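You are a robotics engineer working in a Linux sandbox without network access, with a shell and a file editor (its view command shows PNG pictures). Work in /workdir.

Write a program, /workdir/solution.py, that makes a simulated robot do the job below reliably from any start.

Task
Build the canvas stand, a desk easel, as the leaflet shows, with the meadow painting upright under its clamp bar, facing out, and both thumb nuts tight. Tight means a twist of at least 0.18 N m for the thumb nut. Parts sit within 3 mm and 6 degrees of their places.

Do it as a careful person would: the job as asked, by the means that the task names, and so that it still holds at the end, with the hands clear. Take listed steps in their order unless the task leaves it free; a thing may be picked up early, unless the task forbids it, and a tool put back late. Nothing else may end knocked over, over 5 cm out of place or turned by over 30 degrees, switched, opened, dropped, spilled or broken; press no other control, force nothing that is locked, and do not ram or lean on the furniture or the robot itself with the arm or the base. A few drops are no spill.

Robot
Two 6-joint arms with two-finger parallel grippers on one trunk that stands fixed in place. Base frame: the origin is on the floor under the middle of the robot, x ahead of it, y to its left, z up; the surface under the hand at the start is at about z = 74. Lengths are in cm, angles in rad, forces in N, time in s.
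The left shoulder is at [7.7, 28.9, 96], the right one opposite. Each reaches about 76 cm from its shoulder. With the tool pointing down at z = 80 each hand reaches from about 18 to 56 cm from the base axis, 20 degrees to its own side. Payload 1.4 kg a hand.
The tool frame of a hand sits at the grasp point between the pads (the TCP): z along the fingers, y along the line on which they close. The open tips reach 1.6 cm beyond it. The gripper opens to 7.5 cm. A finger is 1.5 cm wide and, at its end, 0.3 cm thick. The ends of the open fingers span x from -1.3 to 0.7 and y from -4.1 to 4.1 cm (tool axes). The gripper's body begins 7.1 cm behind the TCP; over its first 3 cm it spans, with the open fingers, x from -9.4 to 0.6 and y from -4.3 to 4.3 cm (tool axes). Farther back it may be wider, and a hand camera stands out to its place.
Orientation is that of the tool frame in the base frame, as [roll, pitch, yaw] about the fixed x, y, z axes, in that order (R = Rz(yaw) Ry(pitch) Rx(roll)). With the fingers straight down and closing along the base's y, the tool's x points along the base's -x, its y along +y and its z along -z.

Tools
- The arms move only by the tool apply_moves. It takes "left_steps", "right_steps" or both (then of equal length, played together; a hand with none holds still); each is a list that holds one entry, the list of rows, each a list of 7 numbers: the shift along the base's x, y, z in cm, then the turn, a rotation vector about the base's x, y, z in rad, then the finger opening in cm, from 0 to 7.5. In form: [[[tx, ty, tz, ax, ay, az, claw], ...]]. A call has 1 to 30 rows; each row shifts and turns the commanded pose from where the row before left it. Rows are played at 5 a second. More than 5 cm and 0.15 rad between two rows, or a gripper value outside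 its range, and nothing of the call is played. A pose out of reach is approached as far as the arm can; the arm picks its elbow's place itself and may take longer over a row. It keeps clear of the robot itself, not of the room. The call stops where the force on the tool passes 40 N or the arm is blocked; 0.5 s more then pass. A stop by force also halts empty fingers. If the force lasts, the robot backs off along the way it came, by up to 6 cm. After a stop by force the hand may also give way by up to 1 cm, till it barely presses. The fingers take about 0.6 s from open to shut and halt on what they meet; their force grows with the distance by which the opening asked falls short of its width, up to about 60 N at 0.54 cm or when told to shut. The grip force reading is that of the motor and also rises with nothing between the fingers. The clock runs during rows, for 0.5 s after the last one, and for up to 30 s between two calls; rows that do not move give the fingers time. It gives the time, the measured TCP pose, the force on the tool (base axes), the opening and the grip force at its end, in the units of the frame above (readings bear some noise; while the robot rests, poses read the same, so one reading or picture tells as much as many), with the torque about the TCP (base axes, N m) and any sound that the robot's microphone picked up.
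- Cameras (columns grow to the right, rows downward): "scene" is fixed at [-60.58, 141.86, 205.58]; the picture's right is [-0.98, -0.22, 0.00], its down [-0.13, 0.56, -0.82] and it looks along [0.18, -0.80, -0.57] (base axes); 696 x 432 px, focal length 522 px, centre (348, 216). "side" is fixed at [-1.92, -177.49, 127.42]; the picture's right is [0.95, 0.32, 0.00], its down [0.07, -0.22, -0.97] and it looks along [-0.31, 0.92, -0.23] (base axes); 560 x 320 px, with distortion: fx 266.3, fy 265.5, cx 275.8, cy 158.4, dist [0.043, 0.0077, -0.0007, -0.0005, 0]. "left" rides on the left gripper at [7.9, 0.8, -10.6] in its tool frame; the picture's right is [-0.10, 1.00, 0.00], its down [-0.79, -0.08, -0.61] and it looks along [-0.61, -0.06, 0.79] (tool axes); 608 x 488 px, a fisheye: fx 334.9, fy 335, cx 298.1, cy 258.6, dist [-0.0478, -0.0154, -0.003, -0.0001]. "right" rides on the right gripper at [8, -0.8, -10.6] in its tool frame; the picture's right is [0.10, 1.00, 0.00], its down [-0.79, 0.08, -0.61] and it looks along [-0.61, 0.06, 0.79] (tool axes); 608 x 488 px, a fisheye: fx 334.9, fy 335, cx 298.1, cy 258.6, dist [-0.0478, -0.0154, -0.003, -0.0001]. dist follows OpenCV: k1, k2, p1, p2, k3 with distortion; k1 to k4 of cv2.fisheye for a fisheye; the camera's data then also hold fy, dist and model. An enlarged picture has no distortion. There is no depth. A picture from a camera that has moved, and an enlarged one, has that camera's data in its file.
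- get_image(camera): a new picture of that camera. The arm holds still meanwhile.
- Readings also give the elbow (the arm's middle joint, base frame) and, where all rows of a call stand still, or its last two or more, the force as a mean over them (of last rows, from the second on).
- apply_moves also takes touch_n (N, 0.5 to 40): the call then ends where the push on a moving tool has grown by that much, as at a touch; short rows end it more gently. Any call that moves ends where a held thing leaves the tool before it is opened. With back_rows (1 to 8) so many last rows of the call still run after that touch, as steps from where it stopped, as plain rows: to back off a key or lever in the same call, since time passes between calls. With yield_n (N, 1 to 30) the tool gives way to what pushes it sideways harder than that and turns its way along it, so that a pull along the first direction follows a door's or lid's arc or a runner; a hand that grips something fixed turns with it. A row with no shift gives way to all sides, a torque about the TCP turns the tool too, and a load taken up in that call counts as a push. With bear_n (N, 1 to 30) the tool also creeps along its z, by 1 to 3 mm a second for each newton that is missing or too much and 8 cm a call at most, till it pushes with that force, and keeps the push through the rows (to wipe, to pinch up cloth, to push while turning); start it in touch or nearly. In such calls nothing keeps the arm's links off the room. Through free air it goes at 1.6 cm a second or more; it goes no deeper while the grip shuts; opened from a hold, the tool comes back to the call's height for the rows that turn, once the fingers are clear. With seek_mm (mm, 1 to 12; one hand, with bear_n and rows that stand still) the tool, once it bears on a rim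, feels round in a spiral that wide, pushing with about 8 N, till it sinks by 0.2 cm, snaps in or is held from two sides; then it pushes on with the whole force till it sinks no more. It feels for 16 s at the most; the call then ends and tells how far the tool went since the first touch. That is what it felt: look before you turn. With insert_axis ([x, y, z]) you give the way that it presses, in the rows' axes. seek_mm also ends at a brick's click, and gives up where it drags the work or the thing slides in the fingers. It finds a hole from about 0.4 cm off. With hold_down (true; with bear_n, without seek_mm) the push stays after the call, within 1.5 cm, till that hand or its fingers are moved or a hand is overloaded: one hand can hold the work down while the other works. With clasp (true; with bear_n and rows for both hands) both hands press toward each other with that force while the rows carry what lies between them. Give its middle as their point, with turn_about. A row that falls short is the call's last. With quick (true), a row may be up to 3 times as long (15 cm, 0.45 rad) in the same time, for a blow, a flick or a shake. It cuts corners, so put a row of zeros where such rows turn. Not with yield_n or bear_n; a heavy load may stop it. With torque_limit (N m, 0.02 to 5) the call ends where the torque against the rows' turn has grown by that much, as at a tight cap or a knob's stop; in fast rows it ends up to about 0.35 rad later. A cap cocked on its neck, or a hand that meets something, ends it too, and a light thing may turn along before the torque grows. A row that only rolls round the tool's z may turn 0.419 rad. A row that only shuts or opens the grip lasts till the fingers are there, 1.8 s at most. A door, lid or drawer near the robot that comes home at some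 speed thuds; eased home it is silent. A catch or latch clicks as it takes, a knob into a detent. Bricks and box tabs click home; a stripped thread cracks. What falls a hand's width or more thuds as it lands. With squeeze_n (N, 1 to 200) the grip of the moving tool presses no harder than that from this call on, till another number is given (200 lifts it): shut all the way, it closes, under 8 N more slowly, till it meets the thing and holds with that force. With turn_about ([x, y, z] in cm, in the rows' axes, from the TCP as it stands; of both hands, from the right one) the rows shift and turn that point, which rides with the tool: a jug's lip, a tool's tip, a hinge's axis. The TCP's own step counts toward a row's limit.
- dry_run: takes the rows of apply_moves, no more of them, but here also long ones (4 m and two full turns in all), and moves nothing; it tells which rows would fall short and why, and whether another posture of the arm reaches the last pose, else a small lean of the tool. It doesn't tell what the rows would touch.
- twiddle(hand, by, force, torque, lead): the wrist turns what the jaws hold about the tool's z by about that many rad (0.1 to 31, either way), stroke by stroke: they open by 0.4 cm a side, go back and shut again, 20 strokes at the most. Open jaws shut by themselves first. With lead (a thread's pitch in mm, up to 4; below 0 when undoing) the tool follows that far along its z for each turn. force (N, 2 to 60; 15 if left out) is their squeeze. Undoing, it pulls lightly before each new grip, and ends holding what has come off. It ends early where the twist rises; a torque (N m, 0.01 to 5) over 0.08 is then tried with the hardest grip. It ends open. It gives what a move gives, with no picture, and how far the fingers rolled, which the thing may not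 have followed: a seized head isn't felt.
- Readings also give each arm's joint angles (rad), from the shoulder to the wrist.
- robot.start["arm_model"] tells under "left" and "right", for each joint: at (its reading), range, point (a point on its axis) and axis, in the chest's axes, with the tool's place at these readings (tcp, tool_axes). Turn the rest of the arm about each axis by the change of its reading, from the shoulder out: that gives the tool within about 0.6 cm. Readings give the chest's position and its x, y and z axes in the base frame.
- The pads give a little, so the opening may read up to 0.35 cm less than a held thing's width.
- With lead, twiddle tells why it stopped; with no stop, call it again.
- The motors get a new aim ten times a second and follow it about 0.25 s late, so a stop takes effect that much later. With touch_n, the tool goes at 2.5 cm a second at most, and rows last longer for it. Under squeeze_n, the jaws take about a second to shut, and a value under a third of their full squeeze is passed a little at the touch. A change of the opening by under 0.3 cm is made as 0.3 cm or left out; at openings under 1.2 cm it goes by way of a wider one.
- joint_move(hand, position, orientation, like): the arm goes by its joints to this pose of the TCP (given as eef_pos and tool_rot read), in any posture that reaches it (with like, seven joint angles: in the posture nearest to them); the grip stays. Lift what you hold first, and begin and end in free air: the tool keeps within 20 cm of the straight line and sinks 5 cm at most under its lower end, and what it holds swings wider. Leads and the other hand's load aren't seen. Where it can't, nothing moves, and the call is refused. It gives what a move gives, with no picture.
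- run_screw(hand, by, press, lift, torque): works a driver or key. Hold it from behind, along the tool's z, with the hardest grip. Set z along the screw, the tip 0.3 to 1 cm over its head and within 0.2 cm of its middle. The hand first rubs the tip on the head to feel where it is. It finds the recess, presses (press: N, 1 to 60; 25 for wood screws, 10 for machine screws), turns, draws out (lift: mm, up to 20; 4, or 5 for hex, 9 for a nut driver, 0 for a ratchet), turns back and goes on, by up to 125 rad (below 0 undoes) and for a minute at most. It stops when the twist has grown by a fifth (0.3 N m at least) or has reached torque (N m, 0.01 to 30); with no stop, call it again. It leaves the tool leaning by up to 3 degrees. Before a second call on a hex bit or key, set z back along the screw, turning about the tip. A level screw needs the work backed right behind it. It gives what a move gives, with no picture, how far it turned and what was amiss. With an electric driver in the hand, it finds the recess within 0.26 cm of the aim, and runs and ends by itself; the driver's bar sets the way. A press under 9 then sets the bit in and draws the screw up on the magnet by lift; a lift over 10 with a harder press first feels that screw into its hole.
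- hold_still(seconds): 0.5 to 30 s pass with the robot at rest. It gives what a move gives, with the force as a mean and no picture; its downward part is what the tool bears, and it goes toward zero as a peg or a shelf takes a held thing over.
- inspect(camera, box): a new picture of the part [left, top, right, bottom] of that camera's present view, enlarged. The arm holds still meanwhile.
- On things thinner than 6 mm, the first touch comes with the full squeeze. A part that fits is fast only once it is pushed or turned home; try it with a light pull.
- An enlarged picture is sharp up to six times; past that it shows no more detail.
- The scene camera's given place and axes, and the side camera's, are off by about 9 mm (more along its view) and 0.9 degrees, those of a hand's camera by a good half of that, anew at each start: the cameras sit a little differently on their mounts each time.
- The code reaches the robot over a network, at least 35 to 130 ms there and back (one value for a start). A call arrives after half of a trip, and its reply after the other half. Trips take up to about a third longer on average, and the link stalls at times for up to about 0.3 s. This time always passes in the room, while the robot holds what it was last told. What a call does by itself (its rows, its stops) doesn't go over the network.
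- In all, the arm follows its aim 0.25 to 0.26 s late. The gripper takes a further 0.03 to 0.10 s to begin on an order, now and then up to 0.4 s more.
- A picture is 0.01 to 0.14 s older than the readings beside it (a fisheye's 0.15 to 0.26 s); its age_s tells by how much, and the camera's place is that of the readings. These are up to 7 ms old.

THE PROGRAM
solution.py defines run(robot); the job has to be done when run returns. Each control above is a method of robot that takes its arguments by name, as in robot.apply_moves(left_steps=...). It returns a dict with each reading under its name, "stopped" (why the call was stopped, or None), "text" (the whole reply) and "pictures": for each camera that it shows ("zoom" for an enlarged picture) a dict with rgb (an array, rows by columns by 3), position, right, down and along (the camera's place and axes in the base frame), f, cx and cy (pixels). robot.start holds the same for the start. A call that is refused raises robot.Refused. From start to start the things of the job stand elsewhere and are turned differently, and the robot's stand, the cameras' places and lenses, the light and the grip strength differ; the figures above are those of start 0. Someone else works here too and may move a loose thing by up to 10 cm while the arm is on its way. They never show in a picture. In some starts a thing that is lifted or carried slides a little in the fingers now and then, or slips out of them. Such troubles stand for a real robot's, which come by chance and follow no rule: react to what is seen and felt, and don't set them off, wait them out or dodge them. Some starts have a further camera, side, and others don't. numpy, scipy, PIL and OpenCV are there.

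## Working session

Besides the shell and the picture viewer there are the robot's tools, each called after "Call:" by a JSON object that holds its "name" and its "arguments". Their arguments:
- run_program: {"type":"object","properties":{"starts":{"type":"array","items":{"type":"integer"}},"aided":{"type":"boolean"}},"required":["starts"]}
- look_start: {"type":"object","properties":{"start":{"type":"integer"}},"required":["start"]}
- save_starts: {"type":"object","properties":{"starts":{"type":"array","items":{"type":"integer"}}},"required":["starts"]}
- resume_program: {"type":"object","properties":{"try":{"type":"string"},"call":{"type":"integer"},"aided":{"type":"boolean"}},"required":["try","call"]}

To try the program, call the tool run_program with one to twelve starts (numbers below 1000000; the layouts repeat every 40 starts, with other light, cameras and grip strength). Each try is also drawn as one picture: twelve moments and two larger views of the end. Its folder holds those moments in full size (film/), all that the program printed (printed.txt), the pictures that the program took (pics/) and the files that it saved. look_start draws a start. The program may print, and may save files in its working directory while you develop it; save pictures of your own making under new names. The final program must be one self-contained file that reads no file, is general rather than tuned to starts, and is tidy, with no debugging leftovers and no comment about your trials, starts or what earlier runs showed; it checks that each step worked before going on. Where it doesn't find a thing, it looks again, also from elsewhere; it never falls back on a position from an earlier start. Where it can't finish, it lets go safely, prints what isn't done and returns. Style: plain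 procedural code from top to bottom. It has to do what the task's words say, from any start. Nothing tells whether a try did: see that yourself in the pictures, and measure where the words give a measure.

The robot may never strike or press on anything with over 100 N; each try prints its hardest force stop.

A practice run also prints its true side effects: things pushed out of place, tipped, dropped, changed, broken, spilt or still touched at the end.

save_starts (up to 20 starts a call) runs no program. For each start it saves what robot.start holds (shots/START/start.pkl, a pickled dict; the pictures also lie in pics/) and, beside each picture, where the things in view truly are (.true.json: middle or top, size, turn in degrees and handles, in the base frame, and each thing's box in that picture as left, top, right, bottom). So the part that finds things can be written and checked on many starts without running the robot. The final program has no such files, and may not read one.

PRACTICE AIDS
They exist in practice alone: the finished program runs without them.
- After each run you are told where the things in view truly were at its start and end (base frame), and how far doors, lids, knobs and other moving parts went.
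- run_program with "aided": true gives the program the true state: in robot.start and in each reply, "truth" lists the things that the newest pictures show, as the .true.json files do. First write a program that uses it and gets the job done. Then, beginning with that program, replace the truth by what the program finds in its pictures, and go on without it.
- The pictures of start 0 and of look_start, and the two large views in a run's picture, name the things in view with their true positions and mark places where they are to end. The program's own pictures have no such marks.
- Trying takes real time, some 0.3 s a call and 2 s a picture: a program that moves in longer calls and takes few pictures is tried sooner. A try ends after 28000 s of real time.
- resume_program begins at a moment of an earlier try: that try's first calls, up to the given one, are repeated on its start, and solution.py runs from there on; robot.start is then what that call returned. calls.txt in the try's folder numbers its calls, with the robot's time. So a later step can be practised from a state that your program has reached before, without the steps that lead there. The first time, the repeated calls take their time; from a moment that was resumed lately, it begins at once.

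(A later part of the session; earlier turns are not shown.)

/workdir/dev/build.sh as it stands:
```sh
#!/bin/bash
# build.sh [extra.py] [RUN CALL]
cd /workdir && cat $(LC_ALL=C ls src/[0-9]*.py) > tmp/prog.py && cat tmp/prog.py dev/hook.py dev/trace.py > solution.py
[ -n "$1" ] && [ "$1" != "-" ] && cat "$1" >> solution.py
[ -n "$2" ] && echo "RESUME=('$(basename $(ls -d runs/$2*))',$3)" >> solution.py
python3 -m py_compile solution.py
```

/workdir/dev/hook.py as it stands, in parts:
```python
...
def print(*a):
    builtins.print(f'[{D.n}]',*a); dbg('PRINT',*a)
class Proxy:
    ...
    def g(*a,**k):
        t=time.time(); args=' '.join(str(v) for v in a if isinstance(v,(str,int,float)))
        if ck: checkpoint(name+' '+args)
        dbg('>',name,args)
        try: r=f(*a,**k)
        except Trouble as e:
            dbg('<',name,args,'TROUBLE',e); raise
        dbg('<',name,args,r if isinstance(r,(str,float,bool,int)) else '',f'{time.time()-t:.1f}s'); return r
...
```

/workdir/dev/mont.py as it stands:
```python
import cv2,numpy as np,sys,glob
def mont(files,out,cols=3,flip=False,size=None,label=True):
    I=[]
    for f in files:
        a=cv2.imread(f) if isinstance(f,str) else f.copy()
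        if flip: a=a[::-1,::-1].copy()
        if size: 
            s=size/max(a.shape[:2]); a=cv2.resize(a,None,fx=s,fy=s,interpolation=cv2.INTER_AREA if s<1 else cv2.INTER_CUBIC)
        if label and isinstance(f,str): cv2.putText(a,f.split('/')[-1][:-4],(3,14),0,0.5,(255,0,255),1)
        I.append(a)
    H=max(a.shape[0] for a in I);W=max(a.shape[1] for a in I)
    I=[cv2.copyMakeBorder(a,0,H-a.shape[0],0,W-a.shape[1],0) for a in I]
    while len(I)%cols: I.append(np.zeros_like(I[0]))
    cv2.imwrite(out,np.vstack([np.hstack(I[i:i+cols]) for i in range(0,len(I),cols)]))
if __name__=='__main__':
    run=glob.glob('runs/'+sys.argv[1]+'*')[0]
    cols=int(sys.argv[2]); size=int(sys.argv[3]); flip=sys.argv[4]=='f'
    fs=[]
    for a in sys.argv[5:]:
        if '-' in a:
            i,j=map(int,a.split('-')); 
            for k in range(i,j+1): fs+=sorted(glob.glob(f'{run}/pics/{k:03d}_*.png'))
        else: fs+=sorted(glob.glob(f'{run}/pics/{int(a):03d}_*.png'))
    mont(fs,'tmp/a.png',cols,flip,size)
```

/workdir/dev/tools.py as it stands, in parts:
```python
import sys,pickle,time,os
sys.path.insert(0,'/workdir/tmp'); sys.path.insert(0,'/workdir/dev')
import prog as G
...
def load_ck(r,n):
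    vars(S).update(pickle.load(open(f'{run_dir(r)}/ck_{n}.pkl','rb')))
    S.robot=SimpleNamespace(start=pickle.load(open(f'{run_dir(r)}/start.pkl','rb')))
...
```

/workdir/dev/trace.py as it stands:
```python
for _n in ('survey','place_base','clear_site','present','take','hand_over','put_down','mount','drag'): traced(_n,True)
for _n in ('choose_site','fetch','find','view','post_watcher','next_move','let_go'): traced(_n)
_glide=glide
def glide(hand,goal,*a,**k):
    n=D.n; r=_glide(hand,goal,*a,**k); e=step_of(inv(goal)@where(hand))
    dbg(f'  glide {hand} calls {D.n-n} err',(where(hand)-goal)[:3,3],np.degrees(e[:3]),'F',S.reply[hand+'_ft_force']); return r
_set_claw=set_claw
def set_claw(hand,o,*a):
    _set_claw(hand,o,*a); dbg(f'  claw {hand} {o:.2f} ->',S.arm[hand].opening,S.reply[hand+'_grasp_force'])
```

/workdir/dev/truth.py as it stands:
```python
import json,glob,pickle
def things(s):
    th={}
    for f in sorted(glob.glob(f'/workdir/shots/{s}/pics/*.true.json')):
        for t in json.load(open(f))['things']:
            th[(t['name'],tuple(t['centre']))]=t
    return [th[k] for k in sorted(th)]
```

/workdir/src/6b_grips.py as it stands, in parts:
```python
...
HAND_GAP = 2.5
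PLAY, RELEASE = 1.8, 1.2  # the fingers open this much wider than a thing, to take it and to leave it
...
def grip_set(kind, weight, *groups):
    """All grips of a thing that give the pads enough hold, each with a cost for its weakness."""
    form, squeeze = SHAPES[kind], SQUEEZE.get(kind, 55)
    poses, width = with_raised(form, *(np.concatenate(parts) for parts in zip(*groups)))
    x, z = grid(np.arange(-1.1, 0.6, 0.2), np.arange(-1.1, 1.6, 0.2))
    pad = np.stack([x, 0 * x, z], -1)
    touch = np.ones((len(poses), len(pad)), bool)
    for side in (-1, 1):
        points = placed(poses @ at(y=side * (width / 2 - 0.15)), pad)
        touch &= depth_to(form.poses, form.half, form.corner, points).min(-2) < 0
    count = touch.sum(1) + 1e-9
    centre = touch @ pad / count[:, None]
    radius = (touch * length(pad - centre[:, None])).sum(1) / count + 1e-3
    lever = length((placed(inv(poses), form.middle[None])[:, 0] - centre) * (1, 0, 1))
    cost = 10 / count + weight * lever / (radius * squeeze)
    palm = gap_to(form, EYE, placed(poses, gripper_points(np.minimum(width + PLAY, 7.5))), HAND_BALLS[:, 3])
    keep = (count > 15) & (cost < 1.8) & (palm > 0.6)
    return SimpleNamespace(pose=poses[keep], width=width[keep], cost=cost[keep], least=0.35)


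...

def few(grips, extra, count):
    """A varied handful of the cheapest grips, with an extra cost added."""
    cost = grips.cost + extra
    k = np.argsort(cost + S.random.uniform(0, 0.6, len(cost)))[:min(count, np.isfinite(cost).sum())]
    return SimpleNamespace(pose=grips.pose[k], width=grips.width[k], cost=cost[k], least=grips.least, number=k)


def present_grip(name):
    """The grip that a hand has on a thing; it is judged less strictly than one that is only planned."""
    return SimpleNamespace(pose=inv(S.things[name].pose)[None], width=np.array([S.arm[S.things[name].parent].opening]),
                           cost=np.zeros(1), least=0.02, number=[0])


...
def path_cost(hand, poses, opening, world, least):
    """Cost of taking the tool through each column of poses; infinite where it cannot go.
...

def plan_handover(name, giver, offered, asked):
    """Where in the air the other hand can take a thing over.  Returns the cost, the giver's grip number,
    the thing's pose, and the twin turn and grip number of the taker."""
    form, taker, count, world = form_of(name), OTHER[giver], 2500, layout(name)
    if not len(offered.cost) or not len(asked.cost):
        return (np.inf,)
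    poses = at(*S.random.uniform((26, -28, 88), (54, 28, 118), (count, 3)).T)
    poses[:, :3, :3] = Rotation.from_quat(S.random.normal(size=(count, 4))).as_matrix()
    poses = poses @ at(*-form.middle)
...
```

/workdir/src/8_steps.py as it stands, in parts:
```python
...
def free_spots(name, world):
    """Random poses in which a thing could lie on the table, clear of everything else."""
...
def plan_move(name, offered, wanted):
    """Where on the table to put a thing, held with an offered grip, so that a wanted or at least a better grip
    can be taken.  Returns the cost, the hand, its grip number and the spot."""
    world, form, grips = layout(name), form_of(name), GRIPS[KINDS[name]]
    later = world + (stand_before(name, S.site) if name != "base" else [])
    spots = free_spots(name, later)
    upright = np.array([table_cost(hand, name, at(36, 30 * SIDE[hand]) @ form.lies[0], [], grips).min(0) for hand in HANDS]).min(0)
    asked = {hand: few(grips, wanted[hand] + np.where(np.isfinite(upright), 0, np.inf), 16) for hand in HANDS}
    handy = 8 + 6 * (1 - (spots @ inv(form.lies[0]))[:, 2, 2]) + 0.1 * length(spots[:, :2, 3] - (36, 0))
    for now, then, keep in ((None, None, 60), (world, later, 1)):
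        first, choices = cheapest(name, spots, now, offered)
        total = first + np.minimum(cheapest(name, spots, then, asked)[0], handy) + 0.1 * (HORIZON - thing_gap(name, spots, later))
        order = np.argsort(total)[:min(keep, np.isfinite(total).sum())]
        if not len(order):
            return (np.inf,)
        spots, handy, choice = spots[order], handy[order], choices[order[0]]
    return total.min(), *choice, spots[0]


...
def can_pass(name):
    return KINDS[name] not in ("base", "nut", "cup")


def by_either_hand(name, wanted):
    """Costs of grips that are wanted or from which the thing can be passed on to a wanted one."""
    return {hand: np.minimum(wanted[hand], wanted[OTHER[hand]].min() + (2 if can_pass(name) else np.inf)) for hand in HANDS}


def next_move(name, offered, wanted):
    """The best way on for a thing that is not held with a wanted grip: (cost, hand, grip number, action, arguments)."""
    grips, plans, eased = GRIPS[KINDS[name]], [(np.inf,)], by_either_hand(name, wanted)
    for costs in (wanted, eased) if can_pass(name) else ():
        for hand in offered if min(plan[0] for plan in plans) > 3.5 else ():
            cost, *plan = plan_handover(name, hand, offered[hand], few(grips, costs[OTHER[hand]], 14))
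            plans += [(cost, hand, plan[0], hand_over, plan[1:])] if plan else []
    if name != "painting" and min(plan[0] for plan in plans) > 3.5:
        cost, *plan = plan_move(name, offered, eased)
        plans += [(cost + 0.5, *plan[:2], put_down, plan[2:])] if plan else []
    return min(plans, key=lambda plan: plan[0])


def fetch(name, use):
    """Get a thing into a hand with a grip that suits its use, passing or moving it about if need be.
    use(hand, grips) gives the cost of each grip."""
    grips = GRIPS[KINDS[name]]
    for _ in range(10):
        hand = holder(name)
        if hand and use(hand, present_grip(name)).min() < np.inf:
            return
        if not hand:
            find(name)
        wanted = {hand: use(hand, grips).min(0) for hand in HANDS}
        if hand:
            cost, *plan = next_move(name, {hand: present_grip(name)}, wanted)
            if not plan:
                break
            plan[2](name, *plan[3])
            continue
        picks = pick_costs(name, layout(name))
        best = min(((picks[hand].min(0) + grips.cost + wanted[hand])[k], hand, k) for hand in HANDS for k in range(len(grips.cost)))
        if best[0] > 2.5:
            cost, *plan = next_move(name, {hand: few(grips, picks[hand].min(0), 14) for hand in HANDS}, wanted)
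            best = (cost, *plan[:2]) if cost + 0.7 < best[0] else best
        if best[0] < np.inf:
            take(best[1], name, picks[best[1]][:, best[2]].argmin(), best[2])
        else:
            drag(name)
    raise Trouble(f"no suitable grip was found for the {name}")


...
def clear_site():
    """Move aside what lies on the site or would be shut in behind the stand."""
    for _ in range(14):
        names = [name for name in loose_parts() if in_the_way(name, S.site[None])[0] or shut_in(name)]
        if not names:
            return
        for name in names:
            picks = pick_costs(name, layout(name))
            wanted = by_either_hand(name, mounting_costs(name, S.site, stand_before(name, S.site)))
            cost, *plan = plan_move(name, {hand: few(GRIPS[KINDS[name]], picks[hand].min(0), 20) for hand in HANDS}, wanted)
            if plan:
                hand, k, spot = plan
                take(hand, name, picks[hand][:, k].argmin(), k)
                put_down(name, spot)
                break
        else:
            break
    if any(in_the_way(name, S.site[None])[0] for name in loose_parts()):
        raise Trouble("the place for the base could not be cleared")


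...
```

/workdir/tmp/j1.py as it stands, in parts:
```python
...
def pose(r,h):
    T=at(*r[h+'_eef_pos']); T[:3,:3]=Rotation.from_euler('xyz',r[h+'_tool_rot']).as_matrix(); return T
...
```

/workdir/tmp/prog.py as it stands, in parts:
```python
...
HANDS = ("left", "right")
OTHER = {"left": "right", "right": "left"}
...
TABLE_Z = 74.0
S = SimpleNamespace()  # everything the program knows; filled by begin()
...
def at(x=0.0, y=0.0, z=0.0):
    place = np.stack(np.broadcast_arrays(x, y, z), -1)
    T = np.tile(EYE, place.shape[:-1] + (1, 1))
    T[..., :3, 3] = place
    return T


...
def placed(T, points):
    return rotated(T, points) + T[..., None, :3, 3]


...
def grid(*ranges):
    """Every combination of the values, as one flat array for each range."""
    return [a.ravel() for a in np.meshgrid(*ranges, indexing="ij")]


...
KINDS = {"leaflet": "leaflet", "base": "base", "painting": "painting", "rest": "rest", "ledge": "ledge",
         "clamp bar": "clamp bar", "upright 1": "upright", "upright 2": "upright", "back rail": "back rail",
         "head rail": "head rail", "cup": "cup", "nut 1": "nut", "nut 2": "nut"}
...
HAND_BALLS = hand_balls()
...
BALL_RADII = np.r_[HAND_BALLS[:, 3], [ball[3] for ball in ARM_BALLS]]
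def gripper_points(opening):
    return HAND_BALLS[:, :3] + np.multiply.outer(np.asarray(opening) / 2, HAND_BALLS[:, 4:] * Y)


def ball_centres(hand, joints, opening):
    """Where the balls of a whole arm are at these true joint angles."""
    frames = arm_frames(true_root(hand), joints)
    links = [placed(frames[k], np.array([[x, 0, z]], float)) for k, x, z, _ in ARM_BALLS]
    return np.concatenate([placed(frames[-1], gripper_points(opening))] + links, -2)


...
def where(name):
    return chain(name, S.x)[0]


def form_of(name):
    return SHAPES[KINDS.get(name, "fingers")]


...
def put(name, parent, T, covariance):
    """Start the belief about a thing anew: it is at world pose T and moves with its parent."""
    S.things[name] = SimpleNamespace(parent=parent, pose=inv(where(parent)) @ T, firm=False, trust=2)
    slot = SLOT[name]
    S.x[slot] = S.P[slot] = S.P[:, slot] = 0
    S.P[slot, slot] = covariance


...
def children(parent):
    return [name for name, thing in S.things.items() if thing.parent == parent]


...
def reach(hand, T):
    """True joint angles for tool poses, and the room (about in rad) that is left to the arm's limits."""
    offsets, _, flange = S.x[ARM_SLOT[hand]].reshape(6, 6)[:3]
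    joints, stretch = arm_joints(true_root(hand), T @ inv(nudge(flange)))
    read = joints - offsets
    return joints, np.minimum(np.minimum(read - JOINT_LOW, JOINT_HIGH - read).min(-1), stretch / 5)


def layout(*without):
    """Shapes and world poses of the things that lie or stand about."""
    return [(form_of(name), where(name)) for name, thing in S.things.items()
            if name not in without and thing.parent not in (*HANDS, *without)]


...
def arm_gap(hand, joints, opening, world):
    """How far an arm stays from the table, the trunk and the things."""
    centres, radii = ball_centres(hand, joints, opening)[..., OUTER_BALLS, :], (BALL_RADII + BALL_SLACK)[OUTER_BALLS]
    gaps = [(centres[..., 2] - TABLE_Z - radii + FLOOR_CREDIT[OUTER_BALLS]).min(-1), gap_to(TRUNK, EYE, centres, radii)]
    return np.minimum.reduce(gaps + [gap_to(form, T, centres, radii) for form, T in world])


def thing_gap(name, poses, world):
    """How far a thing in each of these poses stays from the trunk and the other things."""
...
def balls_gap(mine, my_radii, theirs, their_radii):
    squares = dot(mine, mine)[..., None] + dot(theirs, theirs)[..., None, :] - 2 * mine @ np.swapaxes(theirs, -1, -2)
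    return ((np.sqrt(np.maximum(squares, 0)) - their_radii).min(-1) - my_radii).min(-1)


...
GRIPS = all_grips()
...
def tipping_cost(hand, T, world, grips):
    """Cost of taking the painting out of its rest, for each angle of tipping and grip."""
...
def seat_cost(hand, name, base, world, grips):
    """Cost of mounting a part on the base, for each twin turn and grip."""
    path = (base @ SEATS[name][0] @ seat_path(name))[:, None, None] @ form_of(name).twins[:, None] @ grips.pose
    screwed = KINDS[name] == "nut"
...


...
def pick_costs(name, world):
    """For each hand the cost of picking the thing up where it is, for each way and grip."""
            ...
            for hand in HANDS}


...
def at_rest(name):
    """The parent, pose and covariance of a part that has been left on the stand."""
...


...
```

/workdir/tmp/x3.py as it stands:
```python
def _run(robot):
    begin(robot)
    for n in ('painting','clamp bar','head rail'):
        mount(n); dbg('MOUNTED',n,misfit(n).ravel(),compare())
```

Call:
{"name": "resume_program", "arguments": {"try": "013_start0", "call": 667, "aided": true}}

```text
start 0: the program crashed; ended at 830 s after 0 calls; force stops 0; side effects: none; picture: runs/014_start0/film.png
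truly, at the start (base frame, cm): easel base middle [54.0, -8.5, 77.2], turned -92.0 degrees; easel upright middle [38.0, 9.1, 74.6], turned -107.0 degrees; easel upright middle [36.2, 18.5, 74.6], turned -86.0 degrees; easel ledge middle [37.1, 25.5, 75.0], turned -5.0 degrees; back rail middle [31.3, -21.7, 74.9], turned -67.0 degrees; clamp bar middle [28.9, -45.2, 75.0], turned -11.0 degrees; head rail middle [42.2, -34.9, 74.6], turned -15.0 degrees; poppy meadow painting middle [56.7, -31.8, 81.3], turned -100.0 degrees; small brush cup middle [44.5, 45.2, 76.1], turned 178.0 degrees; thumb nut middle [32.8, -1.1, 74.7], turned -120.0 degrees; thumb nut middle [21.7, -22.9, 74.7], turned -69.0 degrees; canvas rest middle [56.7, -31.8, 75.4], turned -100.0 degrees; leaflet middle [65.3, 27.4, 87.3], turned -79.0 degrees
truly, at the end (base frame, cm): easel base middle [40.5, 28.2, 77.2], turned 90.0 degrees; easel upright middle [36.1, 22.3, 88.0], turned -90.0 degrees; easel upright middle [36.1, 34.3, 88.0], turned 90.0 degrees; easel ledge middle [38.8, 28.3, 81.5], turned 90.0 degrees; back rail middle [35.8, 28.4, 89.3], turned -90.0 degrees; clamp bar middle [28.9, -45.2, 75.0], turned -11.0 degrees; head rail middle [42.2, -34.9, 74.6], turned -15.0 degrees; poppy meadow painting middle [56.7, -31.8, 81.3], turned -100.0 degrees; small brush cup middle [44.5, 45.2, 76.1], turned 178.0 degrees; thumb nut middle [32.8, -1.1, 74.7], turned -120.0 degrees; thumb nut middle [21.7, -22.9, 74.7], turned -69.0 degrees; leaflet middle [65.3, 27.4, 87.3], turned -79.0 degrees
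calls 667 clock 0 real 468
Traceback (most recent call last):
  File "solution.py", line 1972, in run
    try: _run(Proxy(robot))
         ~~~~^^^^^^^^^^^^^^
  File "solution.py", line 1990, in _run
    mount(n); dbg('MOUNTED',n,misfit(n).ravel(),compare())
    ~~~~~^^^
  File "solution.py", line 1958, in g
    try: r=f(*a,**k)
           ~^^^^^^^^
  File "solution.py", line 1850, in mount
    present(name)
    ~~~~~~~^^^^^^
  File "solution.py", line 1958, in g
    try: r=f(*a,**k)
           ~^^^^^^^^
  File "solution.py", line 1839, in present
    fetch(name, use)
    ~~~~~^^^^^^^^^^^
  File "solution.py", line 1958, in g
    try: r=f(*a,**k)
           ~^^^^^^^^
  File "solution.py", line 1626, in fetch
    drag(name)
    ~~~~^^^^^^
  File "solution.py", line 1958, in g
    try: r=f(*a,**k)
           ~^^^^^^^^
  File "solution.py", line 1631, in drag
    raise Trouble(f"the {name} is out of reach")
<run_path>.Trouble: the painting is out of reach
```

```bash
cd /workdir && cat > tmp/r1.py <<'EOF'
import sys; sys.path.insert(0,'/workdir/dev')
from tools import *
load_ck('013',667)
name='painting'
for p in children('base'): put(p,*at_rest(p))
print(list(S.things), where(name))
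picks=pick_costs(name,layout(name)); g=GRIPS[name]
for h in HANDS:
    w=seat_cost(h,name,where('base'),layout(name),g).min(0)
    print(h,'picks',np.isfinite(picks[h]).sum(1),'wanted',np.isfinite(w).sum(),'noworld',np.isfinite(seat_cost(h,name,where('base'),None,g)).sum(), np.isfinite(tipping_cost(h,where(name),None,g)).sum(1))
    for k in np.nonzero(np.isfinite(w))[0][:12]: print('  W',k,g.pose[k][:3,3],g.pose[k][:3,2],g.pose[k][:3,0],w[k].round(2),g.cost[k].round(2))
    pk=picks[h].min(0)
    for k in np.argsort(pk)[:min(8,np.isfinite(pk).sum())]: print('  P',k,g.pose[k][:3,3],g.pose[k][:3,2],g.pose[k][:3,0],pk[k].round(2),picks[h][:,k].argmin())
EOF
python3 tmp/r1.py
```

```text
['leaflet', 'base', 'ledge', 'clamp bar', 'upright 1', 'upright 2', 'back rail', 'head rail', 'nut 1', 'nut 2', 'painting', 'rest', 'cup'] [[ -0.183   0.983   0.     56.917]
 [ -0.983  -0.183   0.    -32.459]
 [  0.     -0.      1.     74.747]
 [  0.      0.      0.      1.   ]]
left picks [0 0 0 0 0 0 0 0] wanted 14 noworld 114 [0 0 0 0 0 0 0 0]
  W 62 [-3.35  0.   11.8 ] [ 0.  0. -1.] [-1.  0. -0.] 0.45 0.26
  W 68 [-2.116  0.    11.289] [-0.707  0.    -0.707] [ 0.707  0.    -0.707] 0.96 0.24
  W 83 [-3.35  0.   12.6 ] [ 0.  0. -1.] [-1.  0. -0.] 0.43 0.34
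  W 88 [-2.247  0.    12.304] [-0.5    0.    -0.866] [ 0.866  0.    -0.5  ] 0.52 0.31
  W 89 [-2.116  0.    12.089] [-0.707  0.    -0.707] [ 0.707  0.    -0.707] 0.94 0.28
  W 95 [-0.571  0.    11.679] [ 0.259  0.    -0.966] [-0.966  0.    -0.259] 0.47 0.23
  W 100 [ 0.571  0.    11.679] [-0.259  0.    -0.966] [ 0.966  0.    -0.259] 0.44 0.23
  W 107 [-0.753  0.    12.304] [ 0.5    0.    -0.866] [-0.866  0.    -0.5  ] 0.71 0.29
  W 109 [-0.571  0.    12.479] [ 0.259  0.    -0.966] [-0.966  0.    -0.259] 0.44 0.31
  W 114 [ 0.571  0.    12.479] [-0.259  0.    -0.966] [ 0.966  0.    -0.259] 0.4 0.31
  W 116 [ 0.753  0.    12.304] [-0.5    0.    -0.866] [ 0.866  0.    -0.5  ] 0.56 0.29
  W 126 [ 3.35  0.   11.8 ] [ 0.  0. -1.] [1. 0. 0.] 0.45 0.26
right picks [17 83 96 96 96 96 92 92] wanted 5 noworld 26 [17 83 96 96 96 96 92 92]
  W 6 [-7.9   0.   10.55] [1. 0. 0.] [ 0.  0. -1.] 0.64 0.36
  W 8 [-7.96   0.    10.795] [ 0.966  0.    -0.259] [-0.259  0.    -0.966] 0.56 0.35
  W 30 [-7.9   0.   11.35] [1. 0. 0.] [ 0.  0. -1.] 0.6 0.37
  W 32 [-7.96   0.    11.595] [ 0.966  0.    -0.259] [-0.259  0.    -0.966] 0.53 0.37
  W 303 [-7.9    0.    11.065] [1. 0. 0.] [ 0.  0. -1.] 0.61 0.37
  P 22 [-6.853  0.    11.854] [-0.5    0.    -0.866] [-0.866  0.     0.5  ] 0.43 0
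  P 254 [-7.605  0.     9.46 ] [-0.259  0.    -0.966] [-0.966  0.     0.259] 0.45 0
  P 46 [-6.853  0.    12.654] [-0.5    0.    -0.866] [-0.866  0.     0.5  ] 0.5 0
  P 23 [-6.247  0.    11.504] [-0.5    0.    -0.866] [ 0.866  0.    -0.5  ] 0.59 1
  P 64 [-3.105  0.    11.86 ] [-0.259  0.    -0.966] [-0.966  0.     0.259] 0.6 1
  P 66 [-2.853  0.    11.854] [-0.5    0.    -0.866] [-0.866  0.     0.5  ] 0.61 1
  P 47 [-6.247  0.    12.304] [-0.5    0.    -0.866] [ 0.866  0.    -0.5  ] 0.62 1
  P 85 [-3.105  0.    12.66 ] [-0.259  0.    -0.966] [-0.966  0.     0.259] 0.62 1
```

```bash
cd /workdir && python3 - <<'EOF'
p='src/6b_grips.py'; s=open(p).read()
i=s.index('def plan_handover')
s=s[:i]+'''def hands_gap(mine, my_width, theirs, their_width):
    """About how far apart two hands stay with these grips, as one comes in and the other leaves."""
    some = slice(len(HAND_BALLS) - 1, 0, -3)
    a, b = ([placed(poses @ at(z=back), gripper_points(width + PLAY)[..., some, :]) for back in (0, -5)]
            for poses, width in ((mine, my_width), (theirs, their_width)))
    return np.minimum.reduce([balls_gap(a[i], HAND_BALLS[some, 3], b[j], HAND_BALLS[some, 3])
                              for i, j in ((0, 0), (0, 1), (1, 0))]) - 0.5


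def plan_handover(name, giver, offered, asked):
    """Where in the air the other hand can take a thing over.  Returns the cost, the giver's grip number,
    the thing's pose, and the twin turn and grip number of the taker."""
    form, taker, count, world = form_of(name), OTHER[giver], 2500, layout(name)
    twin, a, b = grid(range(min(len(form.twins), 2)), range(len(offered.cost)), range(len(asked.cost)))
    for keep in (2500, 24):
        cost = offered.cost[a] + asked.cost[b]
        if keep < 100 and len(a):
            gap = hands_gap(offered.pose[a], offered.width[a], form.twins[twin] @ asked.pose[b], asked.width[b])
            cost = cost + np.where(gap > HAND_GAP, 1 / np.maximum(gap, 1), np.inf)
        order = np.argsort(cost + S.random.uniform(0, 1, len(cost)))[:min(keep, np.isfinite(cost).sum())]
        twin, a, b, cost = twin[order], a[order], b[order], cost[order]
    if not len(a):
        return (np.inf,)
    poses = at(*S.random.uniform((26, -28, 88), (54, 28, 118), (count, 3)).T)
    poses[:, :3, :3] = Rotation.from_quat(S.random.normal(size=(count, 4))).as_matrix()
    poses = poses @ at(*-form.middle)
    mine, theirs = (np.stack([grips, grips @ at(z=-5)]) for grips in (offered.pose[a], form.twins[twin] @ asked.pose[b]))
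    total = cost + sum(path_cost(hand, poses[:, None] @ way[:, None], 0, None, 0.8) for hand, way in ((giver, mine), (taker, theirs)))
    for p, k in zip(*np.unravel_index(np.argsort(total, None)[:min(100, np.isfinite(total).sum())], total.shape)):
        my_joints, their_joints = reach(giver, poses[p] @ mine[:, k])[0], reach(taker, poses[p] @ theirs[:, k])[0]
        my_opening, their_opening = offered.width[a[k]] + PLAY, asked.width[b[k]] + PLAY
        gaps = balls_gap(ball_centres(giver, my_joints[:, None], my_opening), BALL_RADII,
                         ball_centres(taker, their_joints, their_opening), BALL_RADII)
        if min(gaps.min(), arm_gap(giver, my_joints, my_opening, world).min(), arm_gap(taker, their_joints, their_opening, world).min(),
               thing_gap(name, poses[p][None], world)[0], placed(poses[p], form.skin)[:, 2].min() - TABLE_Z - 3) > HAND_GAP:
            return total[p, k], offered.number[a[k]], poses[p], twin[k], asked.number[b[k]]
    return (np.inf,)


'''
s=s.replace("cost=cost[keep], least=0.35)","cost=cost[keep], least=0.35,\n                           number=np.arange(keep.sum()))")
s=s.replace("least=grips.least, number=k)","least=grips.least, number=grips.number[k])").replace("number=[0])","number=np.zeros(1, int))")
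s=s.replace("def few(grips, extra, count):","def few(grips, extra, count=None):").replace("[:min(count, np.isfinite(cost).sum())]\n    return SimpleNamespace(pose=grips","[:np.isfinite(cost).sum()][:count]\n    return SimpleNamespace(pose=grips")
open(p,'w').write(s)
p='src/8_steps.py'; s=open(p).read()
s=s.replace('''    return {hand: np.minimum(wanted[hand], wanted[OTHER[hand]].min() + (2 if can_pass(name) else np.inf)) for hand in HANDS}
''','''    grips, costs = GRIPS[KINDS[name]], dict(wanted)
    for hand in HANDS if can_pass(name) else ():
        asked = few(grips, wanted[OTHER[hand]], 10)
        for twin in form_of(name).twins if len(asked.cost) else ():
            gap = hands_gap(grips.pose[:, None], grips.width[:, None], twin @ asked.pose, asked.width)
            costs[hand] = np.minimum(costs[hand], np.where(gap > HAND_GAP + 0.5, asked.cost + 1.5, np.inf).min(1))
    return costs
''')
s=s.replace("few(grips, costs[OTHER[hand]], 14))","few(grips, costs[OTHER[hand]]))")
s=s.replace("{hand: few(grips, picks[hand].min(0), 14) for hand in HANDS}, wanted)","{hand: few(grips, picks[hand].min(0)) for hand in HANDS}, wanted)")
s=s.replace("{hand: few(GRIPS[KINDS[name]], picks[hand].min(0), 20) for hand in HANDS}","{hand: few(GRIPS[KINDS[name]], picks[hand].min(0)) for hand in HANDS}")
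s=s.replace("    spots = free_spots(name, later)\n","    spots, offered = free_spots(name, later), {hand: few(offered[hand], 0, 18) for hand in offered}\n")
open(p,'w').write(s)
EOF
dev/build.sh tmp/x3.py 013 667; cat >> tmp/r1.py <<'EOF'
wanted={h:seat_cost(h,name,where('base'),layout(name),g).min(0) for h in HANDS}
for _ in range(3):
    t=time.time(); r=next_move(name,{h:few(g,picks[h].min(0)) for h in HANDS},wanted); print(r[:3],r[4][1:] if len(r)>1 else '',time.time()-t)
EOF
python3 tmp/r1.py | tail -3
```

```text
  P 66 [-2.853  0.    11.854] [-0.5    0.    -0.866] [-0.866  0.     0.5  ] 0.61 1
  P 47 [-6.247  0.    12.304] [-0.5    0.    -0.866] [ 0.866  0.    -0.5  ] 0.62 1
  P 85 [-3.105  0.    12.66 ] [-0.259  0.    -0.966] [-0.966  0.     0.259] 0.62 1Traceback (most recent call last):
  File "/workdir/tmp/r1.py", line 16, in <module>
    t=time.time(); r=next_move(name,{h:few(g,picks[h].min(0)) for h in HANDS},wanted); print(r[:3],r[4][1:] if len(r)>1 else '',time.time()-t)
                     ~~~~~~~~~^^^^^^^^^^^^^^^^^^^^^^^^^^^^^^^^^^^^^^^^^^^^^^^^^^^^^^^
  File "/workdir/tmp/prog.py", line 1608, in next_move
    cost, *plan = plan_handover(name, hand, offered[hand], few(grips, costs[OTHER[hand]]))
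                  ~~~~~~~~~~~~~^^^^^^^^^^^^^^^^^^^^^^^^^^^^^^^^^^^^^^^^^^^^^^^^^^^^^^^^^^^
  File "/workdir/tmp/prog.py", line 1190, in plan_handover
    cost = offered.cost[a] + asked.cost[b]
           ~~~~~~~~~~~~^^^
IndexError: arrays used as indices must be of integer (or boolean) type
```

```bash
cd /workdir; ls; wc -l src/*.py; cat dev/build.sh; cat tmp/x3.py; cat tmp/r1.py
```

```text
__pycache__
dev
pics
runs
shots
solution.py
src
start0
tmp
  125 src/1_geometry.py
  196 src/2_shapes.py
   74 src/3_arms.py
  133 src/4_estimate.py
  364 src/5_vision.py
  130 src/6_planning.py
  191 src/6b_grips.py
  124 src/7_motion.py
  393 src/8_steps.py
  149 src/8b_mount.py
   19 src/9_main.py
 1898 total
#!/bin/bash
# build.sh [extra.py] [RUN CALL]
cd /workdir && cat $(LC_ALL=C ls src/[0-9]*.py) > tmp/prog.py && cat tmp/prog.py dev/hook.py dev/trace.py > solution.py
[ -n "$1" ] && [ "$1" != "-" ] && cat "$1" >> solution.py
[ -n "$2" ] && echo "RESUME=('$(basename $(ls -d runs/$2*))',$3)" >> solution.py
python3 -m py_compile solution.py
def _run(robot):
    begin(robot)
    for n in ('painting','clamp bar','head rail'):
        mount(n); dbg('MOUNTED',n,misfit(n).ravel(),compare())
import sys; sys.path.insert(0,'/workdir/dev')
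from tools import *
load_ck('013',667)
name='painting'
for p in children('base'): put(p,*at_rest(p))
print(list(S.things), where(name))
picks=pick_costs(name,layout(name)); g=GRIPS[name]
for h in HANDS:
    w=seat_cost(h,name,where('base'),layout(name),g).min(0)
    print(h,'picks',np.isfinite(picks[h]).sum(1),'wanted',np.isfinite(w).sum(),'noworld',np.isfinite(seat_cost(h,name,where('base'),None,g)).sum(), np.isfinite(tipping_cost(h,where(name),None,g)).sum(1))
    for k in np.nonzero(np.isfinite(w))[0][:12]: print('  W',k,g.pose[k][:3,3],g.pose[k][:3,2],g.pose[k][:3,0],w[k].round(2),g.cost[k].round(2))
    pk=picks[h].min(0)
    for k in np.argsort(pk)[:min(8,np.isfinite(pk).sum())]: print('  P',k,g.pose[k][:3,3],g.pose[k][:3,2],g.pose[k][:3,0],pk[k].round(2),picks[h][:,k].argmin())
wanted={h:seat_cost(h,name,where('base'),layout(name),g).min(0) for h in HANDS}
for _ in range(3):
    t=time.time(); r=next_move(name,{h:few(g,picks[h].min(0)) for h in HANDS},wanted); print(r[:3],r[4][1:] if len(r)>1 else '',time.time()-t)
```

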